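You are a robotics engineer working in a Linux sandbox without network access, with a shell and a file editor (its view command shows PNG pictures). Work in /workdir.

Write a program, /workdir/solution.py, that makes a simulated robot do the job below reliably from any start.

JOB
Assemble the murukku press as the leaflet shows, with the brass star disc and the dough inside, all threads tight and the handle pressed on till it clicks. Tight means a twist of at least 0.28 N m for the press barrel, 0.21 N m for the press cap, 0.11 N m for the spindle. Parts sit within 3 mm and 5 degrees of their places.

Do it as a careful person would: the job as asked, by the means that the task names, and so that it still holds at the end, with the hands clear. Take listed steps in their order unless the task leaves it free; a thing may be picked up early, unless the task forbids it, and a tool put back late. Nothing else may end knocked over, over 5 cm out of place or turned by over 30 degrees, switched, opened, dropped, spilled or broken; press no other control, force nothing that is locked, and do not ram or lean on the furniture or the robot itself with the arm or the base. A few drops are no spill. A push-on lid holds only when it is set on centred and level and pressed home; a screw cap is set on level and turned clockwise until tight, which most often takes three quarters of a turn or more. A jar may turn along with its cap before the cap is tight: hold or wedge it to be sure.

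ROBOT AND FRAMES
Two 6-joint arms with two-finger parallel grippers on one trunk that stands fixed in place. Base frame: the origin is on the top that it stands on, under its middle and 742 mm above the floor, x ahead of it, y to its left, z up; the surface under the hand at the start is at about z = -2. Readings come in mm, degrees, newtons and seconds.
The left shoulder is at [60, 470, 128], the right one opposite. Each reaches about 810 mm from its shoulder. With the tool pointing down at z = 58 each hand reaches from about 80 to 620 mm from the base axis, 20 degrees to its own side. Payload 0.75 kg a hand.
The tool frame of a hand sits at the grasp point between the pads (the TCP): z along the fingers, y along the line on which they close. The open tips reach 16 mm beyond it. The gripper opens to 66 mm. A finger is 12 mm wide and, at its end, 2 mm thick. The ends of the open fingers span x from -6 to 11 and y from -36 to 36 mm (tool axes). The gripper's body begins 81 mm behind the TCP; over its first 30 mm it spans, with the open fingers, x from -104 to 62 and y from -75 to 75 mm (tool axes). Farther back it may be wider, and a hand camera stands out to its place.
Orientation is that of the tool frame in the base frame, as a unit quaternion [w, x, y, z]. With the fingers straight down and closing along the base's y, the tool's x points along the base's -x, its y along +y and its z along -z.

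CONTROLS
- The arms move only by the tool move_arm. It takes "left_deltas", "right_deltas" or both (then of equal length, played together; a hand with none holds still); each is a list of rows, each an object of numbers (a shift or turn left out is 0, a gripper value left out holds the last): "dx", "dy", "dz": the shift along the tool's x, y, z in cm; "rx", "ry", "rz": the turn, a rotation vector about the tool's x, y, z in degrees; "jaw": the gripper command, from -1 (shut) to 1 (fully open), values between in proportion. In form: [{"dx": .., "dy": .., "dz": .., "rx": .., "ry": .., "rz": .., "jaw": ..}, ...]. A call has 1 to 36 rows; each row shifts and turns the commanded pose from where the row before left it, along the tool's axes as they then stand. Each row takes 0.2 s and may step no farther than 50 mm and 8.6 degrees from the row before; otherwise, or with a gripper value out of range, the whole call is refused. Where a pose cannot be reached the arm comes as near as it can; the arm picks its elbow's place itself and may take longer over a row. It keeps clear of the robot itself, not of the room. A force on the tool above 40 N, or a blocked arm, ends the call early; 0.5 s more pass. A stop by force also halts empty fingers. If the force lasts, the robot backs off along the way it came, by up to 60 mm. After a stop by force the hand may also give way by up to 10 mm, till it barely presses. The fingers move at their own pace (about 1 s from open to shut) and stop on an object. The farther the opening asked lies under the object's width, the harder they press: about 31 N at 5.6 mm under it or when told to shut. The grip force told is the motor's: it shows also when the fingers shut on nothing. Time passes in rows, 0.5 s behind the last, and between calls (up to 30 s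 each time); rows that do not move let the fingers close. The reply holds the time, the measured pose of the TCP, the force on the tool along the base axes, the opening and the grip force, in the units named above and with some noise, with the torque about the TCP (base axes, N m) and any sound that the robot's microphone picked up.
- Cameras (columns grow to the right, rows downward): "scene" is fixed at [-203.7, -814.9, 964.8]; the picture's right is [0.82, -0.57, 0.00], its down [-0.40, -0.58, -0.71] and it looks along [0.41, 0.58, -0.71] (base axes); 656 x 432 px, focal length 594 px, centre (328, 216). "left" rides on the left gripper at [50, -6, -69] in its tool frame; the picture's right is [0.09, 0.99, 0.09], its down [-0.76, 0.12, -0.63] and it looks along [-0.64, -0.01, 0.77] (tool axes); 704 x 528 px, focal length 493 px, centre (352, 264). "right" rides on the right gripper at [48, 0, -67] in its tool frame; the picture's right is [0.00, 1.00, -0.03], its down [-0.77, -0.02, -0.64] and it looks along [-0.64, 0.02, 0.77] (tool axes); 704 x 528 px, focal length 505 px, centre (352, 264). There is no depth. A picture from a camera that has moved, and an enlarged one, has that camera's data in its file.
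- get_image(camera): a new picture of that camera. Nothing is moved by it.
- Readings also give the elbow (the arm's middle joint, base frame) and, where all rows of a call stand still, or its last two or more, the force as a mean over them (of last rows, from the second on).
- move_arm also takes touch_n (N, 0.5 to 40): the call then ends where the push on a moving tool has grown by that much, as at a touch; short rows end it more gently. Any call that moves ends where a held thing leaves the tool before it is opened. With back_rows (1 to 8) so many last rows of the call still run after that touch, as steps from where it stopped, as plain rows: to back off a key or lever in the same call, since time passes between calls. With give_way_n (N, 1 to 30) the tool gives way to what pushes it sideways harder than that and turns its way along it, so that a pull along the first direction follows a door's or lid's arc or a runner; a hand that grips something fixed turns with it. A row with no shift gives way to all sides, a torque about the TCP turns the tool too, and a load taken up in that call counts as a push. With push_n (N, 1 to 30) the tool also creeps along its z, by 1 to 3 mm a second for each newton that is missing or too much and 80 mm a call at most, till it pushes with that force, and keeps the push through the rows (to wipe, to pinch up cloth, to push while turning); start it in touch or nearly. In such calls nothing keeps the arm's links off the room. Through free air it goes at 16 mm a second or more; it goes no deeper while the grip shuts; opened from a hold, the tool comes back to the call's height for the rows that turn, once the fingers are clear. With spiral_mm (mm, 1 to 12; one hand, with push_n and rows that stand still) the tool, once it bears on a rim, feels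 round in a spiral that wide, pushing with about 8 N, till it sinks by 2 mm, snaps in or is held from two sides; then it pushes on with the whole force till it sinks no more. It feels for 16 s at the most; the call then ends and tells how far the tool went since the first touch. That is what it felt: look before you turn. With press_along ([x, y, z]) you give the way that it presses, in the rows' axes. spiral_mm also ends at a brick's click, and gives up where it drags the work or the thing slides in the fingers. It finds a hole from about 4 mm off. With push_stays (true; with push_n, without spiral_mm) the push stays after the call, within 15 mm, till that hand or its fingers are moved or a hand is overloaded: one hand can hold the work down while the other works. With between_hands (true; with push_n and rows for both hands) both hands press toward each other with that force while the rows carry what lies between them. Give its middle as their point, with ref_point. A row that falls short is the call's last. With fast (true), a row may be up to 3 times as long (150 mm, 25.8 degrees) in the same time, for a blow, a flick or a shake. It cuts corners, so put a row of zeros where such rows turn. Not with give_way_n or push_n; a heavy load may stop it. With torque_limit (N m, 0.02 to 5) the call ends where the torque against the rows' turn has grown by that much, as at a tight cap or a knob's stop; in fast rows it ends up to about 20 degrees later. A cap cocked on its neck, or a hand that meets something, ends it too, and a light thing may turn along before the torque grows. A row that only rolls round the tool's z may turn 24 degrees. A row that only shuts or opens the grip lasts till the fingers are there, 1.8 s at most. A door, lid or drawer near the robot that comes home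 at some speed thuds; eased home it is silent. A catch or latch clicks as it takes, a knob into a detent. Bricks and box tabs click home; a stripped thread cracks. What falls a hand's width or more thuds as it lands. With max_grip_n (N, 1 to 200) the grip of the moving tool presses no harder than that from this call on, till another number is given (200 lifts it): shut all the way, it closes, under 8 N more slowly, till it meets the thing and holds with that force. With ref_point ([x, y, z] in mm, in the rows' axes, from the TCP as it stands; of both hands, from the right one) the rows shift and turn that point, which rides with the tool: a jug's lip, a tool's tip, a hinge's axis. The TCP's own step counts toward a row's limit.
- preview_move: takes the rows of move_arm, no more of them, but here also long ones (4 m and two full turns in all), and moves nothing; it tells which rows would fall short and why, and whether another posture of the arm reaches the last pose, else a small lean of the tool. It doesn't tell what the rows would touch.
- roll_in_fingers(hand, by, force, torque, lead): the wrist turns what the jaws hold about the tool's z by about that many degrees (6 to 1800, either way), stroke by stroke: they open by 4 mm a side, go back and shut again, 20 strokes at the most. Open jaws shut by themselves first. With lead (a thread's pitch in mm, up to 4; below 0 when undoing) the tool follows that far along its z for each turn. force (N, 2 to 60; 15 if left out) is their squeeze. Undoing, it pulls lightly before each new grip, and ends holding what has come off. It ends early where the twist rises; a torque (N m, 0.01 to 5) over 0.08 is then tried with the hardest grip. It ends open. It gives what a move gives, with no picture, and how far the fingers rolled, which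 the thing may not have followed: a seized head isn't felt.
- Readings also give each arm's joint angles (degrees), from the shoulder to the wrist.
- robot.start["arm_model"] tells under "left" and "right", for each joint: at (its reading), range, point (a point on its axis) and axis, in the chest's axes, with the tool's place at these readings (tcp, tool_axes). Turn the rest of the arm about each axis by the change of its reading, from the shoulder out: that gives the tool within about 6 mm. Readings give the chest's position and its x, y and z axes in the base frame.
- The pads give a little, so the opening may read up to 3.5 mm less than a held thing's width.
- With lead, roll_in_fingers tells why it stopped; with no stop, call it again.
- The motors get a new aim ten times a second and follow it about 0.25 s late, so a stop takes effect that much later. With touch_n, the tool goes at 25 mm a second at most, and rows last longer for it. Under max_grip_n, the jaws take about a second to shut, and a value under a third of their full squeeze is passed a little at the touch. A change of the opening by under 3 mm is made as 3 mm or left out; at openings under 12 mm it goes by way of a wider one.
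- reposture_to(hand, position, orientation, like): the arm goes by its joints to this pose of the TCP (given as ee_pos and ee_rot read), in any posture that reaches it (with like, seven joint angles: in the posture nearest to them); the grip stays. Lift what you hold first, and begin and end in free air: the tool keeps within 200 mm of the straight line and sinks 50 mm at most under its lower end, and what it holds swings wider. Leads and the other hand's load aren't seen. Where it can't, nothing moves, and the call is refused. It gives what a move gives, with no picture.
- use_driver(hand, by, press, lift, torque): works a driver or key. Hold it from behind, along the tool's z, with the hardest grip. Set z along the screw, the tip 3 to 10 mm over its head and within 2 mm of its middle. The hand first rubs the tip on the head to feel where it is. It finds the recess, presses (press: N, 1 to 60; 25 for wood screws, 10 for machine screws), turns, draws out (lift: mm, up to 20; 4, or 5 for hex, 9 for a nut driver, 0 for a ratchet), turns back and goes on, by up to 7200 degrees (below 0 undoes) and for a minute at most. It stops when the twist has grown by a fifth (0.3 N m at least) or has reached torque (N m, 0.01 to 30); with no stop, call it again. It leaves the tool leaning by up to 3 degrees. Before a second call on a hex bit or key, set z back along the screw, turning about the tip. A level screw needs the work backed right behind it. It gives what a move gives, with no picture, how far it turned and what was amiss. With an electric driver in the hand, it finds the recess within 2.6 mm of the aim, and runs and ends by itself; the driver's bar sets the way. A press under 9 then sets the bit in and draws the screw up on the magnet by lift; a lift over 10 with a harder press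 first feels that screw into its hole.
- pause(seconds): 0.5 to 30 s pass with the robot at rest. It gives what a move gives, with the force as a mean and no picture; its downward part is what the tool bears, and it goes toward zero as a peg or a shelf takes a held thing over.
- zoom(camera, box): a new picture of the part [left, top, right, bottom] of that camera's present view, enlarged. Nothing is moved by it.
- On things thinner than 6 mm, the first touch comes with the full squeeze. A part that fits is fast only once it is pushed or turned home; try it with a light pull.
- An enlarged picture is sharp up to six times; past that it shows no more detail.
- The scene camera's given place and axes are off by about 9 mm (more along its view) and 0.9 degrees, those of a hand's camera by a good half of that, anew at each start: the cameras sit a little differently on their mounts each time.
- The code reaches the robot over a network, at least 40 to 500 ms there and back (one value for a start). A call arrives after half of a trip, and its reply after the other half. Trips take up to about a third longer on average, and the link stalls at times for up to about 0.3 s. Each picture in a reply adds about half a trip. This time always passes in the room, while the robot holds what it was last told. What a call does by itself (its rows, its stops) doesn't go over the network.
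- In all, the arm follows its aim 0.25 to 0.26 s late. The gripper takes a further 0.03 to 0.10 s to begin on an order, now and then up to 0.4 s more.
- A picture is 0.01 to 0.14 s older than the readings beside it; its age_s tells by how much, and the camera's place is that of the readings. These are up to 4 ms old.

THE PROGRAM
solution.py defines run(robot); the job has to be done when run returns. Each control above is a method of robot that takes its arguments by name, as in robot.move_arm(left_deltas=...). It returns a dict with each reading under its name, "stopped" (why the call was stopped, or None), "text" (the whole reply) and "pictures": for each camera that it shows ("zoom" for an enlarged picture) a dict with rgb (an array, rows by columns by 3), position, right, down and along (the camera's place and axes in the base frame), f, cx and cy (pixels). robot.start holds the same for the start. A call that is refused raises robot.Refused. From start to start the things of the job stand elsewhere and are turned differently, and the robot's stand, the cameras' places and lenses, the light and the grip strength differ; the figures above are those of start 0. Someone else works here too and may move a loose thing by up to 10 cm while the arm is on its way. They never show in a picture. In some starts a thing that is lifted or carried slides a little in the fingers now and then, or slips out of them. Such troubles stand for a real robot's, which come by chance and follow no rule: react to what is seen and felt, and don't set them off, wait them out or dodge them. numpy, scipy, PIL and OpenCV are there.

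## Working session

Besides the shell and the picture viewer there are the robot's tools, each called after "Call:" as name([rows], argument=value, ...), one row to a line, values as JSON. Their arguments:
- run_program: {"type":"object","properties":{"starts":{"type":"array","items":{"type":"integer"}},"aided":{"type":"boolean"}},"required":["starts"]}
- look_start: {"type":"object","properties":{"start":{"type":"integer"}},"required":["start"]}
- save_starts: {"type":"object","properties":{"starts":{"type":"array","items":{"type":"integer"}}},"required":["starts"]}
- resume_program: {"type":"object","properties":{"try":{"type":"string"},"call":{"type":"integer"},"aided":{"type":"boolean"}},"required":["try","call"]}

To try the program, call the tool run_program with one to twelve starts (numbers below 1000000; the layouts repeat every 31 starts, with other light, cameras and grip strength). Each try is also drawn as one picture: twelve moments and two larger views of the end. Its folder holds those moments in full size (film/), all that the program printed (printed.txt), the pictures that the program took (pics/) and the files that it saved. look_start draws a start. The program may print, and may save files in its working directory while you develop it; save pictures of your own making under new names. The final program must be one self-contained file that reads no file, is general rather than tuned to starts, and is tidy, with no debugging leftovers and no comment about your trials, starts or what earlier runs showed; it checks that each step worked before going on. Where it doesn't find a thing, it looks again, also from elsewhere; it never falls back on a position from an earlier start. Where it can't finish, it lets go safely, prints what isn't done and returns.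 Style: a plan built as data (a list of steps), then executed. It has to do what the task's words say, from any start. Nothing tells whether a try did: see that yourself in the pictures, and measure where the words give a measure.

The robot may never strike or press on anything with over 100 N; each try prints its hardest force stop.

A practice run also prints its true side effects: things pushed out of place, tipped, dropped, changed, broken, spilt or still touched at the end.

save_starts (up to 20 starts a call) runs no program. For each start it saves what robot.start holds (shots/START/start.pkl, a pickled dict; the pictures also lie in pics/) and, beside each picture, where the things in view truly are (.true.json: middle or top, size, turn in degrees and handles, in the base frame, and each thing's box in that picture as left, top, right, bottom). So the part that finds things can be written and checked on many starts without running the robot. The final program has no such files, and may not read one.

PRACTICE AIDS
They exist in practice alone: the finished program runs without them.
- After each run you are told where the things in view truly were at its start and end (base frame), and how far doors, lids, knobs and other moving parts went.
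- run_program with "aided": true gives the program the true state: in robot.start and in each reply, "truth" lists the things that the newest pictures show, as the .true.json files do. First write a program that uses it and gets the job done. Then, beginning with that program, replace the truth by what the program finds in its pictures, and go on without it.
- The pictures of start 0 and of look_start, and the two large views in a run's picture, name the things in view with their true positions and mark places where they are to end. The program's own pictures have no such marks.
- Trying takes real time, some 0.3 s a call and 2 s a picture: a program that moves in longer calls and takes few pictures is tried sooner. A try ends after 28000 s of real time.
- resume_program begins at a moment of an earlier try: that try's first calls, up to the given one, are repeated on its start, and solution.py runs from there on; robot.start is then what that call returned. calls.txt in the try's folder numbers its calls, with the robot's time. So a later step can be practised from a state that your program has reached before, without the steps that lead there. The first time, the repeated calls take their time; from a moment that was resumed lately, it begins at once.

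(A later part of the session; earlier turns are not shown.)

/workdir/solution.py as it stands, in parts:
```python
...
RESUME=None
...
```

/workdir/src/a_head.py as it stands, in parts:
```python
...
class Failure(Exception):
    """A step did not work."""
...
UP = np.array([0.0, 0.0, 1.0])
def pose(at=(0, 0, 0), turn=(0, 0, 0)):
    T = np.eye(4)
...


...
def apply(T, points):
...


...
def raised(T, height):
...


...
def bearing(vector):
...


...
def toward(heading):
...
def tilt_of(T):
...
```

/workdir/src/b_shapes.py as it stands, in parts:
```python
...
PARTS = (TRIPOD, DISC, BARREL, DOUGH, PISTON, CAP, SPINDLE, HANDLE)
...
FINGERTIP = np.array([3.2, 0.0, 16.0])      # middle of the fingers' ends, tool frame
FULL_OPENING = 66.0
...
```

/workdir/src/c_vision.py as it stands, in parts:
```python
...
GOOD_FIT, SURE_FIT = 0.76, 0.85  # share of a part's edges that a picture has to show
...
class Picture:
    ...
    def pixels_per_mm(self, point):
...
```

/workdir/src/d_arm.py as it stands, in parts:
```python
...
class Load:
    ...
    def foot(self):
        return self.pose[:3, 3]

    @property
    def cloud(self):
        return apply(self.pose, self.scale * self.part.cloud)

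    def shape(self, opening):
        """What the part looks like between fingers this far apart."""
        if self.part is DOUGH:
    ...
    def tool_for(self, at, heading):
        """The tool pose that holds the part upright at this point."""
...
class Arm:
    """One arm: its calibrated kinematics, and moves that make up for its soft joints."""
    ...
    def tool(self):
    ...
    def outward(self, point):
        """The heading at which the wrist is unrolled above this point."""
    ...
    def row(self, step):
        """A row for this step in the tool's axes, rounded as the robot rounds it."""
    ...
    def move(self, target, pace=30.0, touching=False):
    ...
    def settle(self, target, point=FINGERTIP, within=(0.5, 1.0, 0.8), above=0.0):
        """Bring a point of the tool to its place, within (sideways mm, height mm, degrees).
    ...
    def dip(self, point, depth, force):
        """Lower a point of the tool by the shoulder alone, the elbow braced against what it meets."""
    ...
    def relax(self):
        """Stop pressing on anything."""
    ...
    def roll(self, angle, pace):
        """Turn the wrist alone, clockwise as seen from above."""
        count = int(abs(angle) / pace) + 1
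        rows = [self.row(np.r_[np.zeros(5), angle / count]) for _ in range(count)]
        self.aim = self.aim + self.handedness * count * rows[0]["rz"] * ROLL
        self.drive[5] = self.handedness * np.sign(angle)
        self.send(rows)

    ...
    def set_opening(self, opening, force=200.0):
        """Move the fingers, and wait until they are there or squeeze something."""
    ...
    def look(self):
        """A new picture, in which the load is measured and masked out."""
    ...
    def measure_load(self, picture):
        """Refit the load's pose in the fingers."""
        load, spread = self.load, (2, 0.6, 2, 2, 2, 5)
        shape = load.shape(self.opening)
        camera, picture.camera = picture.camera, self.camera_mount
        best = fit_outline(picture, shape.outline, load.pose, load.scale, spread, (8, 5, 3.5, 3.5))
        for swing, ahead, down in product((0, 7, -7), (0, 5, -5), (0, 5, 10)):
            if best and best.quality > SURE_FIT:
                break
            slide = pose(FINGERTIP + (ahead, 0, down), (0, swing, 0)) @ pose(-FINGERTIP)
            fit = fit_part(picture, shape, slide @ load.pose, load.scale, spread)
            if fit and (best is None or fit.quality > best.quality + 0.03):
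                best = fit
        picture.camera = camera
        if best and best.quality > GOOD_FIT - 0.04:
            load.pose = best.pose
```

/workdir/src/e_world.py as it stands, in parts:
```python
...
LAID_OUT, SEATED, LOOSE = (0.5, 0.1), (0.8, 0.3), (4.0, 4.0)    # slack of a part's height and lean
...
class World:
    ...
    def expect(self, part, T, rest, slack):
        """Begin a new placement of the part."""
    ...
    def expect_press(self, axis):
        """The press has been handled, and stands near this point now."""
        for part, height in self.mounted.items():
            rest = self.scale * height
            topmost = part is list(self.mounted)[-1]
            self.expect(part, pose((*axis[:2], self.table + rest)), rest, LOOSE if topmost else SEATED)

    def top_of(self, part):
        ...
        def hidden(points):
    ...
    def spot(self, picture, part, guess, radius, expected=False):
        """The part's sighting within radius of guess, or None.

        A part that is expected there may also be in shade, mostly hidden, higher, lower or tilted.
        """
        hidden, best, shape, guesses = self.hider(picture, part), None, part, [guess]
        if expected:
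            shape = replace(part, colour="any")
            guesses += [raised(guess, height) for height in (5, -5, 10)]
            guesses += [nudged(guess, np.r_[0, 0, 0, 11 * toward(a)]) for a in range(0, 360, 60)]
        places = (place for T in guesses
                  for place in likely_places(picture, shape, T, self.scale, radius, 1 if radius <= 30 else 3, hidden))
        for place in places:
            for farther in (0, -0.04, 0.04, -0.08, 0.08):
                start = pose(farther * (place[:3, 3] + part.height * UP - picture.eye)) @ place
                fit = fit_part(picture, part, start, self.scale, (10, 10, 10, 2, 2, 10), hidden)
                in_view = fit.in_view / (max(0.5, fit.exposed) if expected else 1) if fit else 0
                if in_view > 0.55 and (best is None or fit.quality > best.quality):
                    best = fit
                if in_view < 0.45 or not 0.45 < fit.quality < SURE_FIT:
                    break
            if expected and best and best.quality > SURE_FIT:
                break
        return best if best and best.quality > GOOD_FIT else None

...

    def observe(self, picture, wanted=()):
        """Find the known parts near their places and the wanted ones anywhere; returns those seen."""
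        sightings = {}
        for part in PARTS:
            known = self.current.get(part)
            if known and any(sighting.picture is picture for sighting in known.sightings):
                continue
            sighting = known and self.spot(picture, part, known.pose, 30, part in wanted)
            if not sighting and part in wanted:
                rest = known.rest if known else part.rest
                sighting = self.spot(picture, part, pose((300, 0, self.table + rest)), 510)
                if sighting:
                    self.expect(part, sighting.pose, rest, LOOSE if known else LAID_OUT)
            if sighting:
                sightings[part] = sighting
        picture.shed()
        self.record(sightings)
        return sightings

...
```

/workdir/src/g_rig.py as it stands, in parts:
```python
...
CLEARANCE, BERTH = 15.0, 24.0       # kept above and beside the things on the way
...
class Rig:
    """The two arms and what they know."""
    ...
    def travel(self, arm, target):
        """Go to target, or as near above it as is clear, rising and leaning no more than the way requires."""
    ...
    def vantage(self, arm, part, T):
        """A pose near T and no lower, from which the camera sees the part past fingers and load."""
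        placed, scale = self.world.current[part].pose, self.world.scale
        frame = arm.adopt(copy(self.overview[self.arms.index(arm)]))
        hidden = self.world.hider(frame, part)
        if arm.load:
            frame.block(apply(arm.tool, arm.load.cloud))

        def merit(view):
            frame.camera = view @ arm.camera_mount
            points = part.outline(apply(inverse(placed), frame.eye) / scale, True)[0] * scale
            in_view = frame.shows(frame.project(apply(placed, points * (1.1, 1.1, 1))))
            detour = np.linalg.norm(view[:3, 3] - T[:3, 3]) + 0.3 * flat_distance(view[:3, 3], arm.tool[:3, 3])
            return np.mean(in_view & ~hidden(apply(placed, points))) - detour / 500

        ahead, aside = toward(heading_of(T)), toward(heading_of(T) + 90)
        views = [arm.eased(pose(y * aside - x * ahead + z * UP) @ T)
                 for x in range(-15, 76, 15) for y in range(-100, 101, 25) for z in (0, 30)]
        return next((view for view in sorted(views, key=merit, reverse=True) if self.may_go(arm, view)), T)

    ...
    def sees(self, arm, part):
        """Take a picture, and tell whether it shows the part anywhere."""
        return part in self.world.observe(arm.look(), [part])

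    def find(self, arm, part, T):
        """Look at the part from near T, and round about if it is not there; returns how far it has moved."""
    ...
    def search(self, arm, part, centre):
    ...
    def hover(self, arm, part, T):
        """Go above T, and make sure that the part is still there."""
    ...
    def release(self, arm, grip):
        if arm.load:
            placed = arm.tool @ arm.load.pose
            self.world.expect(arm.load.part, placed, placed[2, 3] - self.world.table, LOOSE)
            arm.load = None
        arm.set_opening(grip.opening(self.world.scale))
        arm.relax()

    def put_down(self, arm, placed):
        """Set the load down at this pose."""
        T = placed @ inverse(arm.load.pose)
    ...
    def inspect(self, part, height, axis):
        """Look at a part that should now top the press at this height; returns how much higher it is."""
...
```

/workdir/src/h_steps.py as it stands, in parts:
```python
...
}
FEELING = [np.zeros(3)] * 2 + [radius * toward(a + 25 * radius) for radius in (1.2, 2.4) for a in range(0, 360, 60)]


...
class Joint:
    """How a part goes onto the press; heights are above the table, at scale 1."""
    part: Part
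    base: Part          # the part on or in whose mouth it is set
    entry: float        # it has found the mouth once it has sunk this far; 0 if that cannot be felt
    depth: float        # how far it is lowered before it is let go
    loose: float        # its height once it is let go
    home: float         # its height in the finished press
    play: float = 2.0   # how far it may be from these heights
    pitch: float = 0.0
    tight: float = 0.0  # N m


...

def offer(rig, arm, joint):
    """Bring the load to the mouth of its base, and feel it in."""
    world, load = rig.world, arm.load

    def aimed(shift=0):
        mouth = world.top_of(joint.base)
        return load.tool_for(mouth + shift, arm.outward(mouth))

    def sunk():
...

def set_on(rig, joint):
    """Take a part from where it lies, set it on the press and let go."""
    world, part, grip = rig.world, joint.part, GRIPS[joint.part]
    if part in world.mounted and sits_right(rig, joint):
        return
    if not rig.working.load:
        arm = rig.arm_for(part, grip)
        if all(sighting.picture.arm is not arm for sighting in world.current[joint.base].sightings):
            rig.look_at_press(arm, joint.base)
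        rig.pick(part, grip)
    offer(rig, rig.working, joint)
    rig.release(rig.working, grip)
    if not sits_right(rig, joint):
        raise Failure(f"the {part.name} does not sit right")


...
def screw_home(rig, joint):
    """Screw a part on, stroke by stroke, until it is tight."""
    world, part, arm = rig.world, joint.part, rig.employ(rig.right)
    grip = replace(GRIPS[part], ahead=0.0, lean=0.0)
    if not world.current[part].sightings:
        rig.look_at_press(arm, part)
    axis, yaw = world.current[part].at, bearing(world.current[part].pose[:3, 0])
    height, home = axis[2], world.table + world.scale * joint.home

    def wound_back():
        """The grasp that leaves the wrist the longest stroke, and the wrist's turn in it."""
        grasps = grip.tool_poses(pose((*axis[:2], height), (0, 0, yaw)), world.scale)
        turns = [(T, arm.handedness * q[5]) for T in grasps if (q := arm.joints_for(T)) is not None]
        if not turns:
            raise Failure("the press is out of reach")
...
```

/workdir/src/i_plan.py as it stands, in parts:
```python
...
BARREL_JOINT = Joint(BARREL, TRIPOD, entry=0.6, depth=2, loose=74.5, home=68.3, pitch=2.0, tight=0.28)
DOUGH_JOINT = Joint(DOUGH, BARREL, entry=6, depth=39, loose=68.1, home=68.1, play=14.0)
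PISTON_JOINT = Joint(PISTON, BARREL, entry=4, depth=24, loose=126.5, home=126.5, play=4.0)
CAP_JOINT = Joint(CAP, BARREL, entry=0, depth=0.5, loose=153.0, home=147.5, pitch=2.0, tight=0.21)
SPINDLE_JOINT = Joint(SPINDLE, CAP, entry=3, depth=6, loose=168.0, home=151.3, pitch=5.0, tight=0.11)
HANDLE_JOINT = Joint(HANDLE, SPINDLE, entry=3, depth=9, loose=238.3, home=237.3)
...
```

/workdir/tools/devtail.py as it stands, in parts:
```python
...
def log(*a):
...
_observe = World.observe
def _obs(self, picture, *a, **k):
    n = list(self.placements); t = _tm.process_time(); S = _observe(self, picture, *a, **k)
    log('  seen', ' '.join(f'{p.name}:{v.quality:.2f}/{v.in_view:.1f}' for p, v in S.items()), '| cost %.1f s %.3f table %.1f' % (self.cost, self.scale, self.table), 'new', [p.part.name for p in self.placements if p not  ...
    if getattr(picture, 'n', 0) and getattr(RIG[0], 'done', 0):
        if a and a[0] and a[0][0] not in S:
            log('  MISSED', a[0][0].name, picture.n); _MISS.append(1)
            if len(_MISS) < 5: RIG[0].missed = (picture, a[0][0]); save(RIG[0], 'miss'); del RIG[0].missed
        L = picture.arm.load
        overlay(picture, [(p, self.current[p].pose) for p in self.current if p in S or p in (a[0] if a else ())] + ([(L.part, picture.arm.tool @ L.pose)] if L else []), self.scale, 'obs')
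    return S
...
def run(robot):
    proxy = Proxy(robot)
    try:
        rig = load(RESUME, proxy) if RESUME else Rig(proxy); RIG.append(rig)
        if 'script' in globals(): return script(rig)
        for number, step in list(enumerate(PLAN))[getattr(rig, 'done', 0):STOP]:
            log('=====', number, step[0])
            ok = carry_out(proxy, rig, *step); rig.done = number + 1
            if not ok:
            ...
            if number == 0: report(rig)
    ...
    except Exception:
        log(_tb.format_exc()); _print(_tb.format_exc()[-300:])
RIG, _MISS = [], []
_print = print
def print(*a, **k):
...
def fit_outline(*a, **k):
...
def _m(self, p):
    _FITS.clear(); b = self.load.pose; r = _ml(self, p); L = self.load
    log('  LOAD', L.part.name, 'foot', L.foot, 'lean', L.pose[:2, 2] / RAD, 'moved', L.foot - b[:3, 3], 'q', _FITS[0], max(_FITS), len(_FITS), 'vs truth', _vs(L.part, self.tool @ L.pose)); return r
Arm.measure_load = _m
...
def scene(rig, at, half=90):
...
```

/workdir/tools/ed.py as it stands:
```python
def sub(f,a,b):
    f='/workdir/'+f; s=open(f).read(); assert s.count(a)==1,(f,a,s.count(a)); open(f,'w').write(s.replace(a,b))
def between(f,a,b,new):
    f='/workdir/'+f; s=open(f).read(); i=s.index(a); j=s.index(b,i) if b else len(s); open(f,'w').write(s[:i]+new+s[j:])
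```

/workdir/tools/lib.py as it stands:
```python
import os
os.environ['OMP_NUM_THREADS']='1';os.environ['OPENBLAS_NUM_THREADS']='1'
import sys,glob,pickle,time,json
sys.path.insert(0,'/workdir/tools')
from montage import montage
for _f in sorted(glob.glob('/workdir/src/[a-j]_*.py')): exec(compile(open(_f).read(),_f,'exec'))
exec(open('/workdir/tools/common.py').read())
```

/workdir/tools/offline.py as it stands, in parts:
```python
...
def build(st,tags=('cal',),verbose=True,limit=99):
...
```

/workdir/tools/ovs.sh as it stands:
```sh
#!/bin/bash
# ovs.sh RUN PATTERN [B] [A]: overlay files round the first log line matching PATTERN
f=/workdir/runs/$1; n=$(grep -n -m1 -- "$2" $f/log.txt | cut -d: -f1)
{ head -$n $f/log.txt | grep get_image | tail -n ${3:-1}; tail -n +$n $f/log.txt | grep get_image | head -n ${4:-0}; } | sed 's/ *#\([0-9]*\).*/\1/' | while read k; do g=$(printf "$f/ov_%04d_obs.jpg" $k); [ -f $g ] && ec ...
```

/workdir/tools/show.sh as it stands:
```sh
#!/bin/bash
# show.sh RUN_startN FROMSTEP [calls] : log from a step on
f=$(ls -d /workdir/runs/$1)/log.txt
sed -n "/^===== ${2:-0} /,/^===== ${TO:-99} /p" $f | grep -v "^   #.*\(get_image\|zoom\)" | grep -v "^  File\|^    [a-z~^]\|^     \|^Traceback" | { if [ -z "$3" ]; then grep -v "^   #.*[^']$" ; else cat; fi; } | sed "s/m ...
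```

```bash
cd /workdir && cp -r src tmp/src_036 && python - <<'E'
exec(open('tools/ed.py').read())
# A: far parts
sub('src/e_world.py','''    def observe(self, picture, wanted=()):
        """Find the known parts near their places and the wanted ones anywhere; returns those seen."""
        sightings = {}
        for part in PARTS:
            known = self.current.get(part)
            if known and any(sighting.picture is picture for sighting in known.sightings):
                continue
''','''    def observe(self, picture, wanted, within=np.inf):
        """Find the wanted parts anywhere, and known ones within a distance near their places; returns those seen."""
        sightings = {}
        for part in PARTS:
            known = self.current.get(part)
            if known and (any(sighting.picture is picture for sighting in known.sightings)
                          or part not in wanted and np.linalg.norm(self.top_of(part) - picture.eye) > within):
                continue
''')
sub('src/g_rig.py','self.world.observe(arm.look(), [part])','self.world.observe(arm.look(), [part], within=270)')
# B
sub('src/e_world.py','''                in_view = fit.in_view / (max(0.5, fit.exposed) if expected else 1) if fit else 0
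                if in_view > 0.55 and (best is None or fit.quality > best.quality):
                    best = fit
''','''                in_view = fit.in_view / (max(0.5, fit.exposed) if expected else 1) if fit else 0
                enough = 0.35 if expected and fit and fit.quality > SURE_FIT else 0.55
                if in_view > enough and (best is None or fit.quality > best.quality):
                    best = fit
''')
# C
sub('src/g_rig.py','return np.mean(in_view & ~hidden(apply(placed, points))) - detour / 500','return np.mean(in_view & ~hidden(apply(placed, points))) - detour / 600')
sub('src/g_rig.py','for x in range(-15, 76, 15) for y in range(-100, 101, 25) for z in (0, 30)]','for x in range(-20, 81, 20) for y in range(-125, 126, 25) for z in (0, 35, 70)]')
# D
sub('src/e_world.py','''            rest = self.scale * height
            topmost = part is list(self.mounted)[-1]
            self.expect(part, pose((*axis[:2], self.table + rest)), rest, LOOSE if topmost else SEATED)''','''            rest, topmost = self.scale * height, part is list(self.mounted)[-1]
            placed = pose((*axis[:2], self.table + rest), (0, 0, self.current[part].yaw))
            self.expect(part, placed, rest, LOOSE if topmost else SEATED)''')
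sub('src/e_world.py','''        return self.pose[:3, 3]


class World''','''        return self.pose[:3, 3]

    @property
    def yaw(self):
        return bearing(self.pose[:3, 0])


class World''')
sub('src/h_steps.py','world.current[part].at, bearing(world.current[part].pose[:3, 0])','world.current[part].at, world.current[part].yaw')
# E
sub('src/h_steps.py','''        arm.relax()
    proud = rig.inspect(part, joint.home, top)''','''        arm.relax()
    rig.travel(arm, T)
    arm.set_opening(FULL_OPENING)
    proud = rig.inspect(part, joint.home, top)''')
# F, G
sub('src/h_steps.py','''FEELING = [np.zeros(3)] * 2 + [radius * toward(a + 25 * radius) for radius in (1.2, 2.4) for a in range(0, 360, 60)]
''','''FEELING = np.array([(x, y, 0) for x, y in product(np.arange(-3.5, 3.6, 0.25), repeat=2)])  # where a mouth may be
''')
sub('src/h_steps.py','''    play: float = 2.0   # how far it may be from these heights
    pitch''','''    play: float = 2.0   # how far it may seem to be from these heights
    lean: float = 5.0   # how far it may seem to lean
    turn: float = 0.0   # how far it is screwed in before it is let go
    pitch''')
between('src/h_steps.py','def offer(','def set_on(','''def likeliest_shift(misses):
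    """How far from where it was seen a mouth most likely is, given the shifts at which it was missed."""
    chance = np.exp(-np.linalg.norm(FEELING, axis=1))
    for miss in misses:
        chance *= 1 - 0.85 * np.exp(-np.linalg.norm((FEELING - miss)[:, :2], axis=1) ** 4)
    return FEELING[chance.argmax()]


def offer(rig, arm, joint):
    """Bring the load to the mouth of its base, and feel it in."""
    world, load = rig.world, arm.load

    def aimed(shift=0):
        mouth = world.top_of(joint.base)
        return load.tool_for(mouth + shift, arm.outward(mouth) + joint.turn / 2)

    def offset():
        return apply(arm.tool, load.foot) - world.top_of(joint.base)

    for _ in range(3):
        if rig.find(arm, joint.base, raised(aimed(), CLEARANCE)) < 12:
            break
        world.expect_press(world.current[joint.base].at)
    rig.hover(arm, joint.base, aimed())
    depth, landings = world.scale * joint.depth, []
    for _ in range(14):
        shift = likeliest_shift(landings)
        for _ in range(3):
            foot = load.foot
            arm.move(raised(aimed(shift), 5), 5)
            arm.settle(aimed(shift), foot, (0.6, 1.5, 0.8), above=3.5)
            arm.look()
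            if np.linalg.norm(load.foot - foot) < 1:
                break
        arm.dip(load.foot, offset()[2] + min(depth, joint.entry + 2), 2.0 if depth else 0.0)
        landings.append(offset())
        rim = max(0, np.median(landings, axis=0)[2] - 0.8)
        arm.roll(joint.turn, 15)
        if not joint.entry or offset()[2] < rim - joint.entry:
            if offset()[2] > 2 - depth:
                arm.move(raised(aimed(shift), -depth), 3, touching=True)
            return
        arm.roll(-joint.turn, 15)
    raise Failure(f"the {joint.part.name} does not find its place on the {joint.base.name}")


def sits_right(rig, joint):
    proud = rig.inspect(joint.part, joint.loose, rig.world.top_of(joint.base))
    level = tilt_of(rig.world.current[joint.part].pose) < joint.lean
    return level and joint.home - joint.loose - joint.play < proud < joint.play


''')
sub('src/d_arm.py','''        count = int(abs(angle) / pace) + 1
        rows = [self.row(np.r_[np.zeros(5), angle / count])''','''        if not angle:
            return
        count = int(abs(angle) / pace) + 1
        rows = [self.row(np.r_[np.zeros(5), angle / count])''')
sub('src/i_plan.py','loose=68.1, home=68.1, play=14.0)','loose=68.1, home=68.1, play=14.0, lean=20.0)')
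sub('src/i_plan.py','entry=3, depth=6, loose=168.0, home=151.3, pitch=5.0','entry=2.5, depth=3.5, loose=169.0, home=150.3, turn=310, pitch=5.0')
sub('src/i_plan.py','loose=126.5, home=126.5','loose=128.0, home=128.0')
# H
sub('src/d_arm.py','''        best = fit_outline(picture, shape.outline, load.pose, load.scale, spread, (8, 5, 3.5, 3.5))
''','''        fine = 0.7 * picture.pixels_per_mm(apply(load.pose, load.scale * shape.height * UP))
        best = fit_outline(picture, shape.outline, load.pose, load.scale, spread, [fine] * 4)
''')
E
sed -i 's/^def _obs(self, picture, \*a, \*\*k):/def _obs(self, picture, *a, **k):/' tools/devtail.py
python tools/montage.py tmp/m.png 2 0.8 runs/036_start4/ov_0384_obs.jpg runs/036_start4/ov_0387_obs.jpg; cat tools/build.py
```

```text
import sys,glob
# build.py final | build.py dev [ck=GLOB] [stop=N] [script=FILE]
src=''.join(open(f).read() for f in sorted(glob.glob('/workdir/src/[a-j]_*.py')))
if sys.argv[1]=='final': out=src.rstrip()+'\n'
else:
    o=dict(a.split('=') for a in sys.argv[2:])
    ck=glob.glob('/workdir/runs/'+o['ck'])[0] if 'ck' in o else None
    out=src+f'\nRESUME={ck!r}\nSTOP={o.get("stop",99)}\n'+open('/workdir/tools/devtail.py').read()+(open(o['script']).read() if 'script' in o else '')
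    print(ck)
compile(out,'solution.py','exec');open('/workdir/solution.py','w').write(out)
```

View /workdir/tmp/m.png

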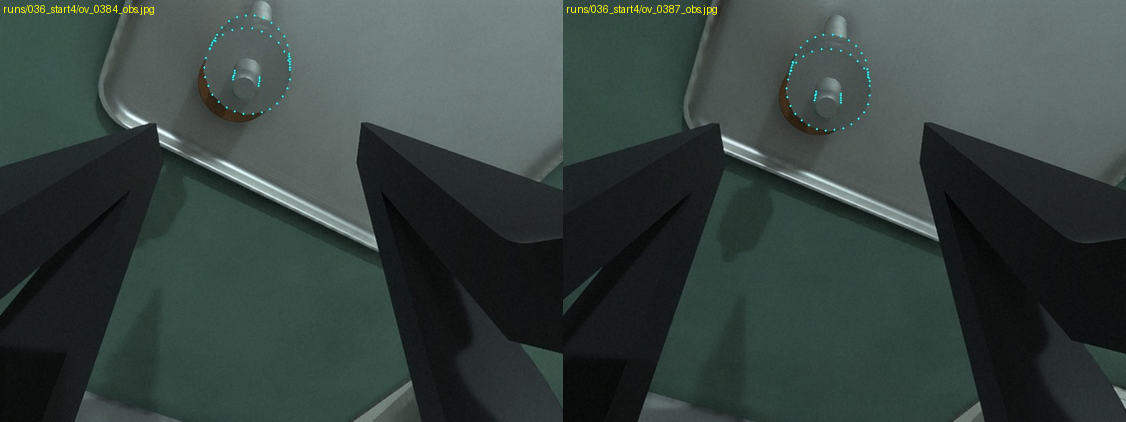

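```bash
cd /workdir && python - <<'E'
exec(open('tools/ed.py').read())
sub('src/d_arm.py','''            if best and best.quality > SURE_FIT:
                break
            slide = pose(FINGERTIP''','''            slide = pose(FINGERTIP''')
sub('src/d_arm.py','''                best = fit
        picture.camera = camera''','''                best = fit
            if best and best.quality > SURE_FIT:
                break
        picture.camera = camera''')
sub('tools/build.py','''    ck=glob.glob('/workdir/runs/'+o['ck'])[0] if 'ck' in o else None
''','''    import os,re
    ck={}
    for g in (o['ck'].split(',') if 'ck' in o else []):
        f=glob.glob('/workdir/runs/'+g)[0]; n=int(re.search(r'ck_(\\d+)',f)[1])
        ck[[float(l.split()[1]) for l in open(os.path.dirname(f)+'/calls.txt') if l.split()[0]==str(n)][0]]=f
''')
sub('tools/devtail.py','''        rig = load(RESUME, proxy) if RESUME else Rig(proxy); RIG.append(rig)''','''        t0 = robot.start.get('time', 0) or robot.start.get('t', 0)
        if RESUME and 'time' not in robot.start: t0 = robot.pause(seconds=0.5)['time'] - 0.8; _X.append(1)
        rig = load(RESUME[min(RESUME, key=lambda t: abs(t - t0))], proxy) if RESUME and t0 > 1 else Rig(proxy); RIG.append(rig); proxy.n += len(_X)''')
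sub('tools/devtail.py','RIG, _MISS = [], []','RIG, _MISS, _X = [], [], []')
open('tools/devtail.py','a').write('''_ls = likeliest_shift
def likeliest_shift(m):
    r = _ls(m)
    if m: log('  LANDED', m[-1], 'next', r[:2])
    return r
_roll = Arm.roll
def _r(self, angle, pace):
    p = self.tool[:3, 3]; _roll(self, angle, pace)
    if self.load and angle: log('  TURNIN', angle, self.tool[:3, 3] - p)
Arm.roll = _r
''')
E
python tools/build.py dev ck='036_start4/ck_*_s8*,036_start2/ck_*_s6*,036_start20/ck_*_s8*'
```

```text
{756.9: '/workdir/runs/036_start4/ck_0381_s8.pkl', 470.5: '/workdir/runs/036_start2/ck_0243_s6.pkl', 679.4: '/workdir/runs/036_start20/ck_0427_s8.pkl'}
```

Call:
resume_program(try="036_start4", call=381, aided=true)

```text
start 4: the program ran to its end; ended at 1058 s after 170 calls; force stops 0; side effects: none; picture: runs/037_start4/film.png
truly, at the start (base frame, mm): press tripod middle [414.0, 16.0, 39.0], turned 159.0 degrees; star disc middle [295.0, 317.0, 10.0], turned -117.0 degrees; dough roll middle [438.0, 355.0, 32.0], turned -128.0 degrees; piston middle [220.0, -182.0, 15.0], turned -51.0 degrees; press barrel middle [425.0, 256.0, 47.0], turned -96.0 degrees; press cap middle [406.0, -185.0, 16.0], turned -42.0 degrees; spindle middle [368.0, -309.0, 54.0], turned -69.0 degrees; wooden handle middle [255.0, -295.0, 11.0], turned 153.0 degrees; spindle tray middle [321.0, -241.0, 16.0], turned -96.0 degrees; disc tray middle [379.0, 348.0, 3.0], turned -107.0 degrees; noodle disc middle [328.0, 418.0, 10.0], turned -107.0 degrees; murukku press leaflet middle [633.0, 139.0, 130.0], turned -94.0 degrees
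truly, at the end (base frame, mm): press tripod middle [128.0, -102.0, 39.0], turned 149.0 degrees; star disc middle [139.0, -87.0, 70.0], turned -166.0 degrees; dough roll middle [137.0, -86.0, 102.0], turned 160.0 degrees; press barrel middle [138.0, -85.0, 117.0], turned -170.0 degrees; press cap middle [138.0, -85.0, 169.0], turned 53.0 degrees; spindle middle [138.0, -85.0, 210.0], turned -118.0 degrees; wooden handle middle [138.0, -85.0, 260.0], turned -101.0 degrees; noodle disc middle [328.0, 418.0, 10.0], turned -107.0 degrees; spindle tray middle [313.0, -252.0, 16.0], turned -91.0 degrees; disc tray middle [379.0, 348.0, 3.0], turned -107.0 degrees; napkin middle [294.0, -513.0, 20.0], its own corners [[296.0, -494.0, -2.0], [276.0, -612.0, 6.0], [311.0, -630.0, -2.0], [378.0, -402.0, -2.0]], 30% lying open
ok 551 calls; real 358 s
```

```bash
cd /workdir; W=150 tools/show.sh 037_start4 9 | grep -v "checkpoint\|seen" | sed 's/vs truth/vs/' | head -60; grep -o "F\[[^]]*\]" runs/037_start4/log.txt | python -c "
import sys,numpy as np
F=np.array([eval(l[1:]) for l in sys.stdin]); print(np.sort(np.linalg.norm(F,axis=1))[-5:])"
```

```text
===== 9 set the spindle into the cap
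 settled 0 calls, miss [0.83 -.11 . .08 .07 -.32]
 settled 1 calls, miss [-.4 .28 1.15 .09 .12 -.08]
 LOAD spindle foot [-.21 .17 92.09] lean [0.21 -.19] moved [-.03 .67 .07] q .85 .85 2 vs (([-1.14, 2.16, 4.96]), 12)
 LOAD spindle foot [-.18 .35 92.1 ] lean [0.23 -.31] moved [0.03 .17 .01] q .81 .83 28 vs (([-1.11, .61, 2.11]), 0)
 settled 5 calls, miss [-.44 -.63 2.9 -.22 .16 .05]
 LOAD spindle foot [0.86 .3 92.22] lean [-.5 -.27] moved [1.03 -.05 .12] q .8 .8 28 vs (([-1.28, 1.43, 1.83]), 0)
 settled 2 calls, miss [0.09 -.56 3.92 -.37 -.15 .08]
 LOAD spindle foot [0.88 .37 92.26] lean [-.54 -.33] moved [0.02 .06 .04] q .81 .81 28 vs (([-1.25, 1.28, 1.93]), 1)
 DIP 7.6 [-.13 -.72 -3.8 ]
 TURNIN 310 [1.23 2.1 -5.02]
 INSPECT spindle proud 1.47 tilt .3 [136.73 -85.18 180.9 ] moved [-.05 -.72] vs (([-1.31, .11, 2.9 ]), 0) tripod yaw 149.0
===== 10 screw the spindle tight
 settled 2 calls, miss [-.38 .59 -.89 .19 .16 -.01]
 settled 1 calls, miss [0.27 -.22 -.91 -.32 -.02 .03]
 STROKE False -165..150 [136.59 -84.57 268.98] [0.57 .28 -4.68] 24.5 m.03 .02 -.00 .07 .09 .07 .05 .05 .03 .12 .01 .04 .03
 settled 1 calls, miss [0.59 1.22 -1.09 -.46 .12 .22]
 STROKE False -151..157 [137.38 -83.95 267.82] [-.65 .07 -5.16] 24.5 .06 .05 .05 .02 .05 .02 .03 .09 .01 .08 .05
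 settled 1 calls, miss [-.1 -.87 .5 -.16 .05 .25]
 STROKE False -159..148 [136.83 -84.68 264.44] [0.29 .43 -5.04] 24.5 .08 .03 .07 .04 .03 .03 .03 .06 .08 .08 .04
 settled 0 calls, miss [0.63 .13 -.24 -.86 .2 -.71]
 STROKE False -151..170 [137.34 -83.81 259.49] [-.38 .18 -5.8 ] 24.5 .07 .07 .05 .03 .06 .07 .02 .11 .12 .09 .07 .08 .07
 settled 1 calls, miss [-.05 .54 -.9 -.28 .09 .39]
 STROKE True -160..-22 [137.43 -83.22 254.31] [-.5 -1.08 -2.69] 24.5 .05 .11 .08 .08 .40 m.39
 INSPECT spindle proud .72 tilt .1 [137.07 -84.7 160.23] moved [-.12 -.93] vs (([-1.05, .35, 2.23]), 0) tripod yaw 149.0
===== 11 set the handle on the spindle
 settled 1 calls, miss [-.41 -.35 -1.66 .24 .04 .13]
 settled 2 calls, miss [0.12 .47 .76 -.01 .04 .19]
 LOAD handle foot [4.09 -.06 19.35] lean [-.54 .33] moved [0.84 .46 -.69] q .96 .96 3 vs (([-1.14, .31, 6.9 ]), 4)
 LOAD handle foot [4.87 .04 18.48] lean [-1.06 .55] moved [0.78 .1 -.87] q .93 .93 3 vs (([-1.13, -.87, 7.36]), 4)
 settled 4 calls, miss [-.29 -.9 3.63 -.45 .11 .17]
 LOAD handle foot [5.14 .09 18.13] lean [-1.23 .48] moved [0.27 .05 -.35] q .93 .95 3 vs (([-1.67, -.88, 4.8 ]), 1)
 DIP 9.0 [0.9 1.81 -12.52]
 INSPECT handle proud -.39 tilt 3.2 [136.02 -84.72 253.08] moved [-.67 .1 ] vs (([-1.48, .23, 2.07]), 0) tripod yaw 149.0
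===== 12 press the handle on till it clicks
 settled 1 calls, miss [-.42 -1.44 2.38 -.57 .21 .12]
 DIP 3.3 [-.09 .73 -3.06]
 INSPECT handle proud -.28 tilt 3.5 [135.7 -85.22 252.13] moved [-1.39 -.4 ] vs (([-1.75, -.26, 2.11]), 0) tripod yaw 149.0
===== 13 take the hands clear
!! ok 551 calls; real 358 s
[20.61140461 20.92964405 21.880585   24.04100663 24.08007475]
```

```bash
cd /workdir && python tools/montage.py tmp/m.png 2 1.0 $(tools/ovs.sh 037_start4 "LOAD handle" 3 0 | tail -2) $(tools/ovs.sh 037_start4 "INSPECT handle" 1 0) $(tools/ovs.sh 036_start0 "LOAD handle" 1 0); cat tools/shapefit.py | head -50
```

```text
exec(open('/workdir/tools/lib.py').read())
def fit_shape(make,x0,views,sig=1.5,iters=6,spread=(0.5,0.5,0.3,0.2,0.2,2),reach_mm=(3,2,1.5,1,0.8,0.8)):
    """views: list of (picture,T,scale)"""
    x=np.array(x0,float);views=[list(v) for v in views];n=len(x)
    for it in range(iters):
        N=np.eye(n)/sig**2;b=(np.array(x0)-x)/sig**2;Q=[];rs=[]
        for v in views:
            p,T,s=v[:3];part=make(*x);d=p.pixels_per_mm(T[:3,3])
            r=max(2,reach_mm[min(it,len(reach_mm)-1)]*d)
            f=fit_outline(p,part.outline,T,s,spread,[r,r])
            if f is None or f.in_view<0.5 or f.quality<0.3: continue
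            Q.append(f.quality);T=f.pose;eye=apply(inverse(T),p.eye)/s
            def allpts(pt):
                return np.concatenate([e[0] for so in pt.round_solids+pt.other_solids for e in so.edges(eye)])
            A=allpts(part);idx=np.linalg.norm(f.points[:,None]-A[None],axis=2).argmin(1)
            X=apply(T,s*f.points);miss=((f.uv-p.project(X))*f.normals).sum(1);rate=p.edge_gradient(X,f.normals)
            J=[]
            for k in range(n):
                y=x.copy();y[k]+=1e-3;B=allpts(make(*y))
                J.append((((B-A)[idx]@T[:3,:3].T*s/1e-3)*rate).sum(1) if len(B)==len(A) else 0*miss)
            J=np.array(J).T;Jp=np.c_[rate,np.cross(X-T[:3,3],rate)*RAD];w=f.weights
            Npp=Jp.T@(Jp*w[:,None])+np.diag(1/np.square(spread));Nxp=J.T@(Jp*w[:,None])
            N+=J.T@(J*w[:,None])-Nxp@np.linalg.solve(Npp,Nxp.T);b+=J.T@(w*miss);rs.append(np.median(abs(miss[w>0]))/d)
        x+=np.linalg.solve(N,b)
    print(np.round(x,2),'+-',np.round(np.sqrt(np.diag(np.linalg.inv(N))),2),'q %.2f n %d med %.3f mm'%(np.mean(Q),len(Q),np.mean(rs)))
    return x
def P(r,o,per=0): return Part('x',r,o,per,30,30,0,'brass',(1,1))
if __name__=='__main__':
    D=pickle.load(open('tmp/calpics.pkl','rb'))
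    PI={st:[] for st in D}
    for st in D:
        for x in D[st]['pics']:
            p=Picture(x);p.blocked=x['blocked'];PI[st].append(p)
    def V(name,sts=(2,11)): return [(p,D[st]['poses'][name],D[st]['scale']) for st in sts for p in PI[st] if p.shows(p.project(D[st]['poses'][name][None,:3,3]))[0]]
    for sts in ((2,),(11,)):
        print('disc');fit_shape(lambda r,h,c,o,i:P([Tube(0,r,0,h,'O')],[Star(c*toward(a)+h*UP,o,i,0) for a in(0,120,240)]),[27.5,2.8,11.4,6.7,3.1],V('star disc',sts))
        print('handle');fit_shape(lambda r,h,f,c,z,a,b,d,g:P([Tube(0,r,0,h,'O',f)],[Block((e*c,0,z),(a,b,d),g) for e in(1,-1)]),[11,18,1.5,33.5,8,22.5,8,8,4],V('handle',sts))
        print('tripod');fit_shape(lambda ri,ro,t,l,rl,bo,f,fc,fr,fh,ff,a1,z1,a2,z2,a3,a4,rr:P([Tube(ri,ro,bo,t,'oOI',f),Tube(rl,ri,bo,l,'iI')],[so for leg in LEGS for so in(Tube(0,fr,0,fh,'O',ff,fc*toward(leg)),Rod(a1*toward(leg)+z1*UP,a2*toward(leg)+z2*UP,rr),Rod(a3*toward(leg)+47*UP,a4*toward(leg)+12*UP,rr))]),[28.9,36.3,76.6,65,21,60.7,1,73,10.3,8.5,1.5,40,63,55,56,62,71,4.5],V('tripod',sts))
        print('cap');fit_shape(lambda r,h,f,ri,t,c:P([Tube(0,r,0,h,'oO',f),Tube(ri,13,h,t,'I')],[Prism(6,c,h,t,30)]),[31.8,11,0.7,5.25,26.8,16.1],V('cap',sts))
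        print('piston');fit_shape(lambda r,h,f,k,t,g:P([Tube(0,r,0,h,'oO',f),Tube(0,k,h,t,'Os',g),Tube(0,k,h,h+1,'o')],[]),[24.3,8,0.5,9,24,1.5],V('piston',sts))
        print('dough');fit_shape(lambda r,h,f:P([Tube(0,r,0,h,'oOs',f)],[]),[21.5,58,3],V('dough',sts))
        print('barrel');fit_shape(lambda ri,ro,t,rs:P([Tube(ri,ro,0,t,'oOI'),Tube(ri,rs,10,75,'s')],[]),[24.8,27.9,85.3,27.95],V('barrel',sts))
        print('spindle');fit_shape(lambda r,a,b,rh,rp,f:P([Tube(0,r,35,a,'s'),Tube(0,rh,a,b,'oOs'),Tube(0,rp,b,98,'Os',f)],[]),[4.85,69.6,85.6,11.8,3.8,1.5],V('spindle',sts))
```

View /workdir/tmp/m.png

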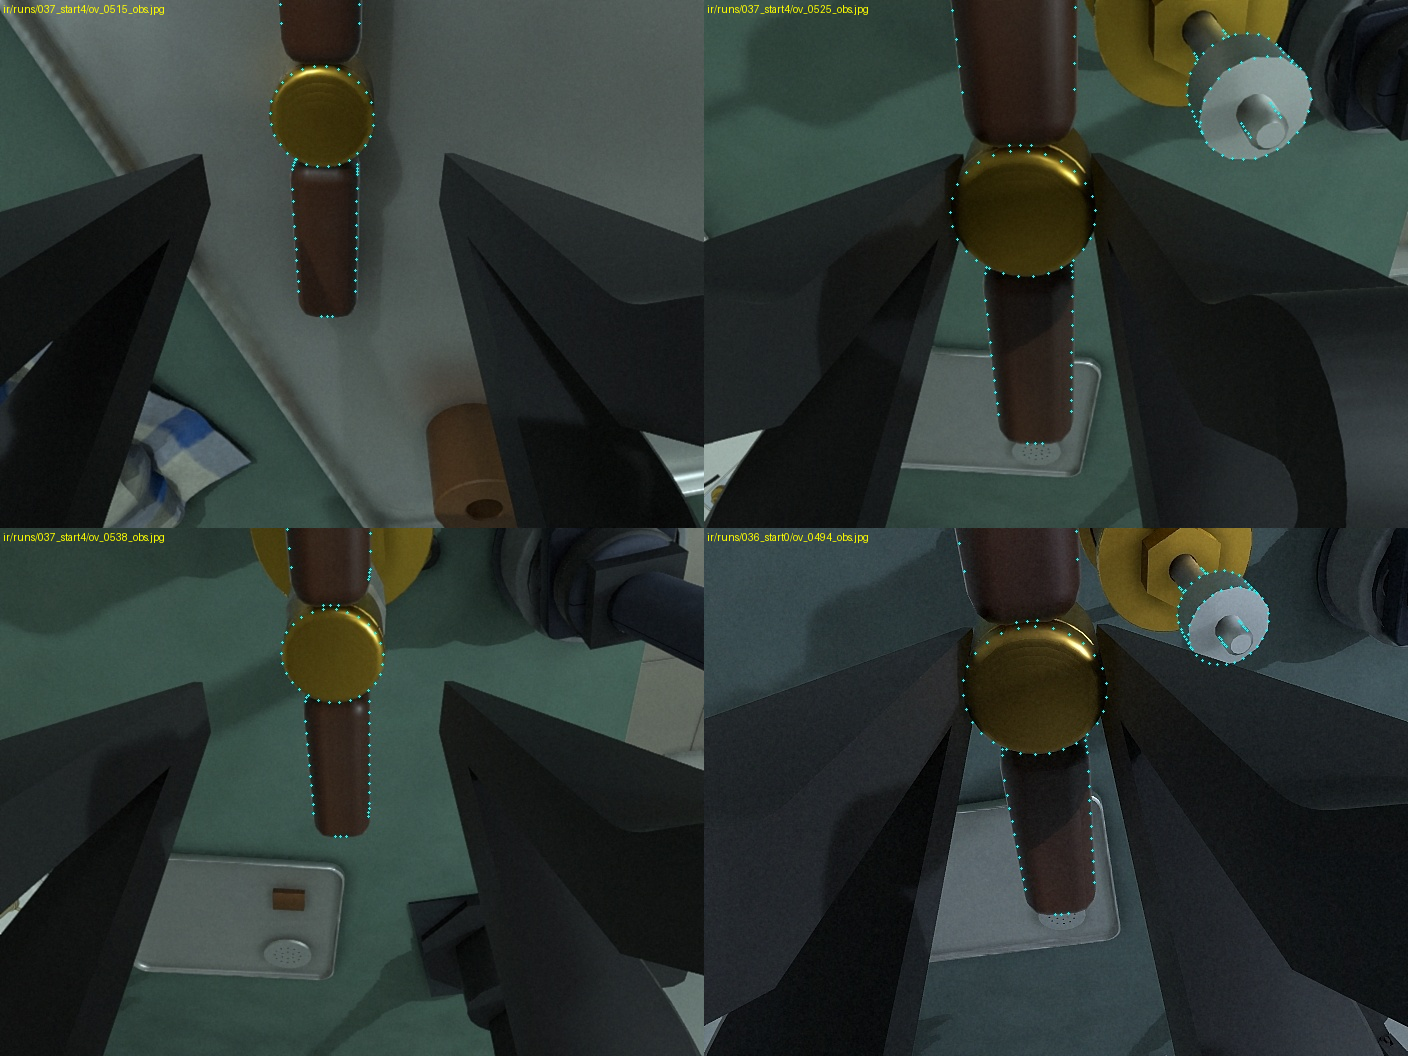

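Call:
resume_program(try="036_start2", call=243, aided=true)

```text
start 2: the program ran to its end; ended at 851 s after 239 calls; force stops 0; side effects: none; picture: runs/038_start2/film.png
truly, at the start (base frame, mm): press tripod middle [351.0, -43.0, 29.0], turned -161.0 degrees; star disc middle [242.0, 211.0, 5.0], turned 101.0 degrees; dough roll middle [367.0, 288.0, 24.0], turned 29.0 degrees; piston middle [285.0, -291.0, 7.0], turned 103.0 degrees; press barrel middle [366.0, 183.0, 37.0], turned -47.0 degrees; press cap middle [419.0, -227.0, 9.0], turned 124.0 degrees; spindle middle [458.0, -344.0, 44.0], turned -40.0 degrees; wooden handle middle [320.0, -383.0, 4.0], turned -164.0 degrees; disc tray middle [315.0, 259.0, -2.0], turned -93.0 degrees; noodle disc middle [243.0, 313.0, 5.0], turned -93.0 degrees; murukku press leaflet middle [604.0, 23.0, 124.0], turned -84.0 degrees; spindle tray middle [373.0, -309.0, 8.0], turned -76.0 degrees
truly, at the end (base frame, mm): press tripod middle [172.0, -94.0, 29.0], turned -128.0 degrees; dough roll middle [160.0, -84.0, 88.0], turned -19.0 degrees; press barrel middle [159.0, -83.0, 101.0], turned -77.0 degrees; press cap middle [159.0, -83.0, 150.0], turned -175.0 degrees; spindle middle [159.0, -83.0, 188.0], turned -5.0 degrees; disc tray middle [315.0, 259.0, -2.0], turned -93.0 degrees; spindle tray middle [371.0, -309.0, 8.0], turned -77.0 degrees; napkin middle [359.0, -570.0, 14.0], its own corners [[359.0, -552.0, -8.0], [357.0, -671.0, 0.0], [395.0, -684.0, -8.0], [426.0, -448.0, -8.0]], 30% lying open
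ok 482 calls; real 395 s
```

Call:
resume_program(try="036_start20", call=427, aided=true)

```text
start 20: the program ran to its end; ended at 931 s after 165 calls; force stops 0; side effects: none; picture: runs/039_start20/film.png
truly, at the start (base frame, mm): press tripod middle [369.0, -39.0, 40.0], turned -173.0 degrees; star disc middle [201.0, 182.0, 12.0], turned 109.0 degrees; dough roll middle [348.0, 267.0, 33.0], turned 6.0 degrees; piston middle [210.0, -281.0, 15.0], turned -173.0 degrees; press barrel middle [345.0, 200.0, 48.0], turned -9.0 degrees; press cap middle [371.0, -246.0, 17.0], turned -65.0 degrees; spindle middle [389.0, -355.0, 55.0], turned 156.0 degrees; wooden handle middle [253.0, -386.0, 12.0], turned 179.0 degrees; disc tray middle [268.0, 235.0, 4.0], turned -84.0 degrees; murukku press leaflet middle [560.0, -100.0, 131.0], turned -87.0 degrees; spindle tray middle [300.0, -310.0, 16.0], turned -81.0 degrees; noodle disc middle [189.0, 274.0, 12.0], turned -84.0 degrees
truly, at the end (base frame, mm): press tripod middle [165.0, -91.0, 40.0], turned -115.0 degrees; dough roll middle [146.0, -84.0, 103.0], turned -38.0 degrees; press barrel middle [148.0, -83.0, 118.0], turned -11.0 degrees; press cap middle [148.0, -83.0, 171.0], turned 27.0 degrees; spindle middle [148.0, -83.0, 212.0], turned -98.0 degrees; wooden handle middle [148.0, -83.0, 261.0], turned -102.0 degrees; noodle disc middle [189.0, 274.0, 12.0], turned -84.0 degrees; spindle tray middle [300.0, -310.0, 16.0], turned -81.0 degrees; disc tray middle [268.0, 235.0, 4.0], turned -84.0 degrees; napkin middle [279.0, -629.0, 21.0], its own corners [[280.0, -610.0, -1.0], [269.0, -729.0, 6.0], [306.0, -745.0, -1.0], [354.0, -512.0, -1.0]], 30% lying open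; murukku press leaflet middle [560.0, -100.0, 131.0], turned -87.0 degrees
ok 592 calls; real 289 s
```

```bash
cd /workdir && for r in 036_start2 038_start2 036_start20 039_start20 036_start4; do echo $r; W=170 tools/show.sh $r $( [[ $r == 036* ]] && echo 0 || ([[ $r == 038* ]] && echo 7 || echo 9)) | grep "STROKE True\|TURNIN\|LANDED\|INSPECT \(handle\|spindle\)\|MISSED" | grep -v "MISSED barrel\|proud 4" | head -9; done; python - <<'E'
import json,glob
t=json.load(open(glob.glob('/workdir/shots/2/pics/*scene.true.json')[0]))
print([x for x in (t if isinstance(t,list) else t.get('things',t)) if 'barrel' in str(x)])
E
python tools/montage.py tmp/m.png 2 1.0 $(ls runs/038_start2/film/* | tail -2)
```

```text
036_start2
 STROKE True -160..-22 [160.16 -78.31 139.55] [-.19 -1.46 -1.13] 53.9 .05 .10 .08 .08 .58 m.63
038_start2
 STROKE True -154..40 [162.1 -79.2 168.21] [-.08 -.15 -1.4 ] 26.7 .11 .09 .08 .09 .07 .11 .46 m.45
 TURNIN 310 [-.23 .45 -3.06]
 INSPECT spindle proud -4.64 tilt .2 [161.45 -80.36 153.63] moved [-.41 -.73] vs truth (([2.65, 2.67, 1.63]), 0) tripod yaw -128.0
 STROKE True -151..-124 [162.35 -79.7 226.24] [0.06 -.19 -.5 ] 22.6 .38 m.32
 INSPECT spindle proud .94 tilt .4 [162.38 -80.67 140.79] moved [0.06 -.96] vs truth (([3.1 , 2.6 , .79]), 0) tripod yaw -128.0
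 INSPECT handle proud .85 tilt 1.8 [161.12 -81.47 227.57] moved [-.59 -.96] vs truth (([2.4 , 1.6 , 1.57]), 0) tripod yaw -128.0
 INSPECT handle proud .71 tilt 1.3 [161.4 -81.08 226.44] moved [-.27 .25] vs truth (([2.6 , 1.9 , 2.44]), 0) tripod yaw -128.0
036_start20
 STROKE True -164..-19 [149.25 -85.88 156.66] [-.42 -2.6 -2.04] 58.8 .02 .03 .11 .05 .27 .48 m.44
 MISSED piston 306
 STROKE True -156..11 [148.04 -83.92 192.18] [-.9 -.8 -1.07] 29.4 .08 .06 .10 .08 .09 .33 m.31
 MISSED spindle 430
039_start20
 TURNIN 310 [1.22 .78 -4.12]
 INSPECT spindle proud -1.09 tilt .3 [147.98 -85.45 179.21] moved [0.49 -.61] vs truth (([-.02, -3.21, 2.21]), 0) tripod yaw -115.0
 STROKE True -156..-129 [148.53 -83.4 253.28] [0.29 -.57 -1.85] 24.9 .30 m.28
 INSPECT spindle proud -.00 tilt .1 [147.53 -84.83 160.28] moved [-1.2 -1.08] vs truth (([-.5 , -1.91, 1.28]), 0) tripod yaw -115.0
 LANDED [-.4 -.39 -.84] next [0.5 .25]
 INSPECT handle proud .70 tilt 1.9 [146.89 -86.48 255.51] moved [-.61 -1.4 ] vs truth (([-.82, -3.4 , 2.51]), 0) tripod yaw -115.0
 INSPECT handle proud .60 tilt 2.3 [146.84 -86.57 254.34] moved [-.67 -.27] vs truth (([-.81, -3.49, 2.34]), 0) tripod yaw -115.0
036_start4
 MISSED tripod 90
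 MISSED tripod 92
 MISSED tripod 94
 STROKE True -152..41 [139.55 -80.76 155.64] [-3.09 -2.68 -3.48] 58.8 .09 .11 .11 .09 .13 .12 .82 m.80
 STROKE True -149..53 [136.79 -84.18 190.62] [0.47 .56 -1.59] 29.2 .06 .07 .11 .09 .10 .07 .18 .29 m.31
[{'name': 'press barrel', 'centre': [366.0, 183.0, 37.0], 'size': [55.0, 55.0, 84.0], 'yaw': -47.0, 'tilt': 0, 'foot_top_z': [-5.0, 79.0], 'box': [289, 115, 316, 162]}]
```

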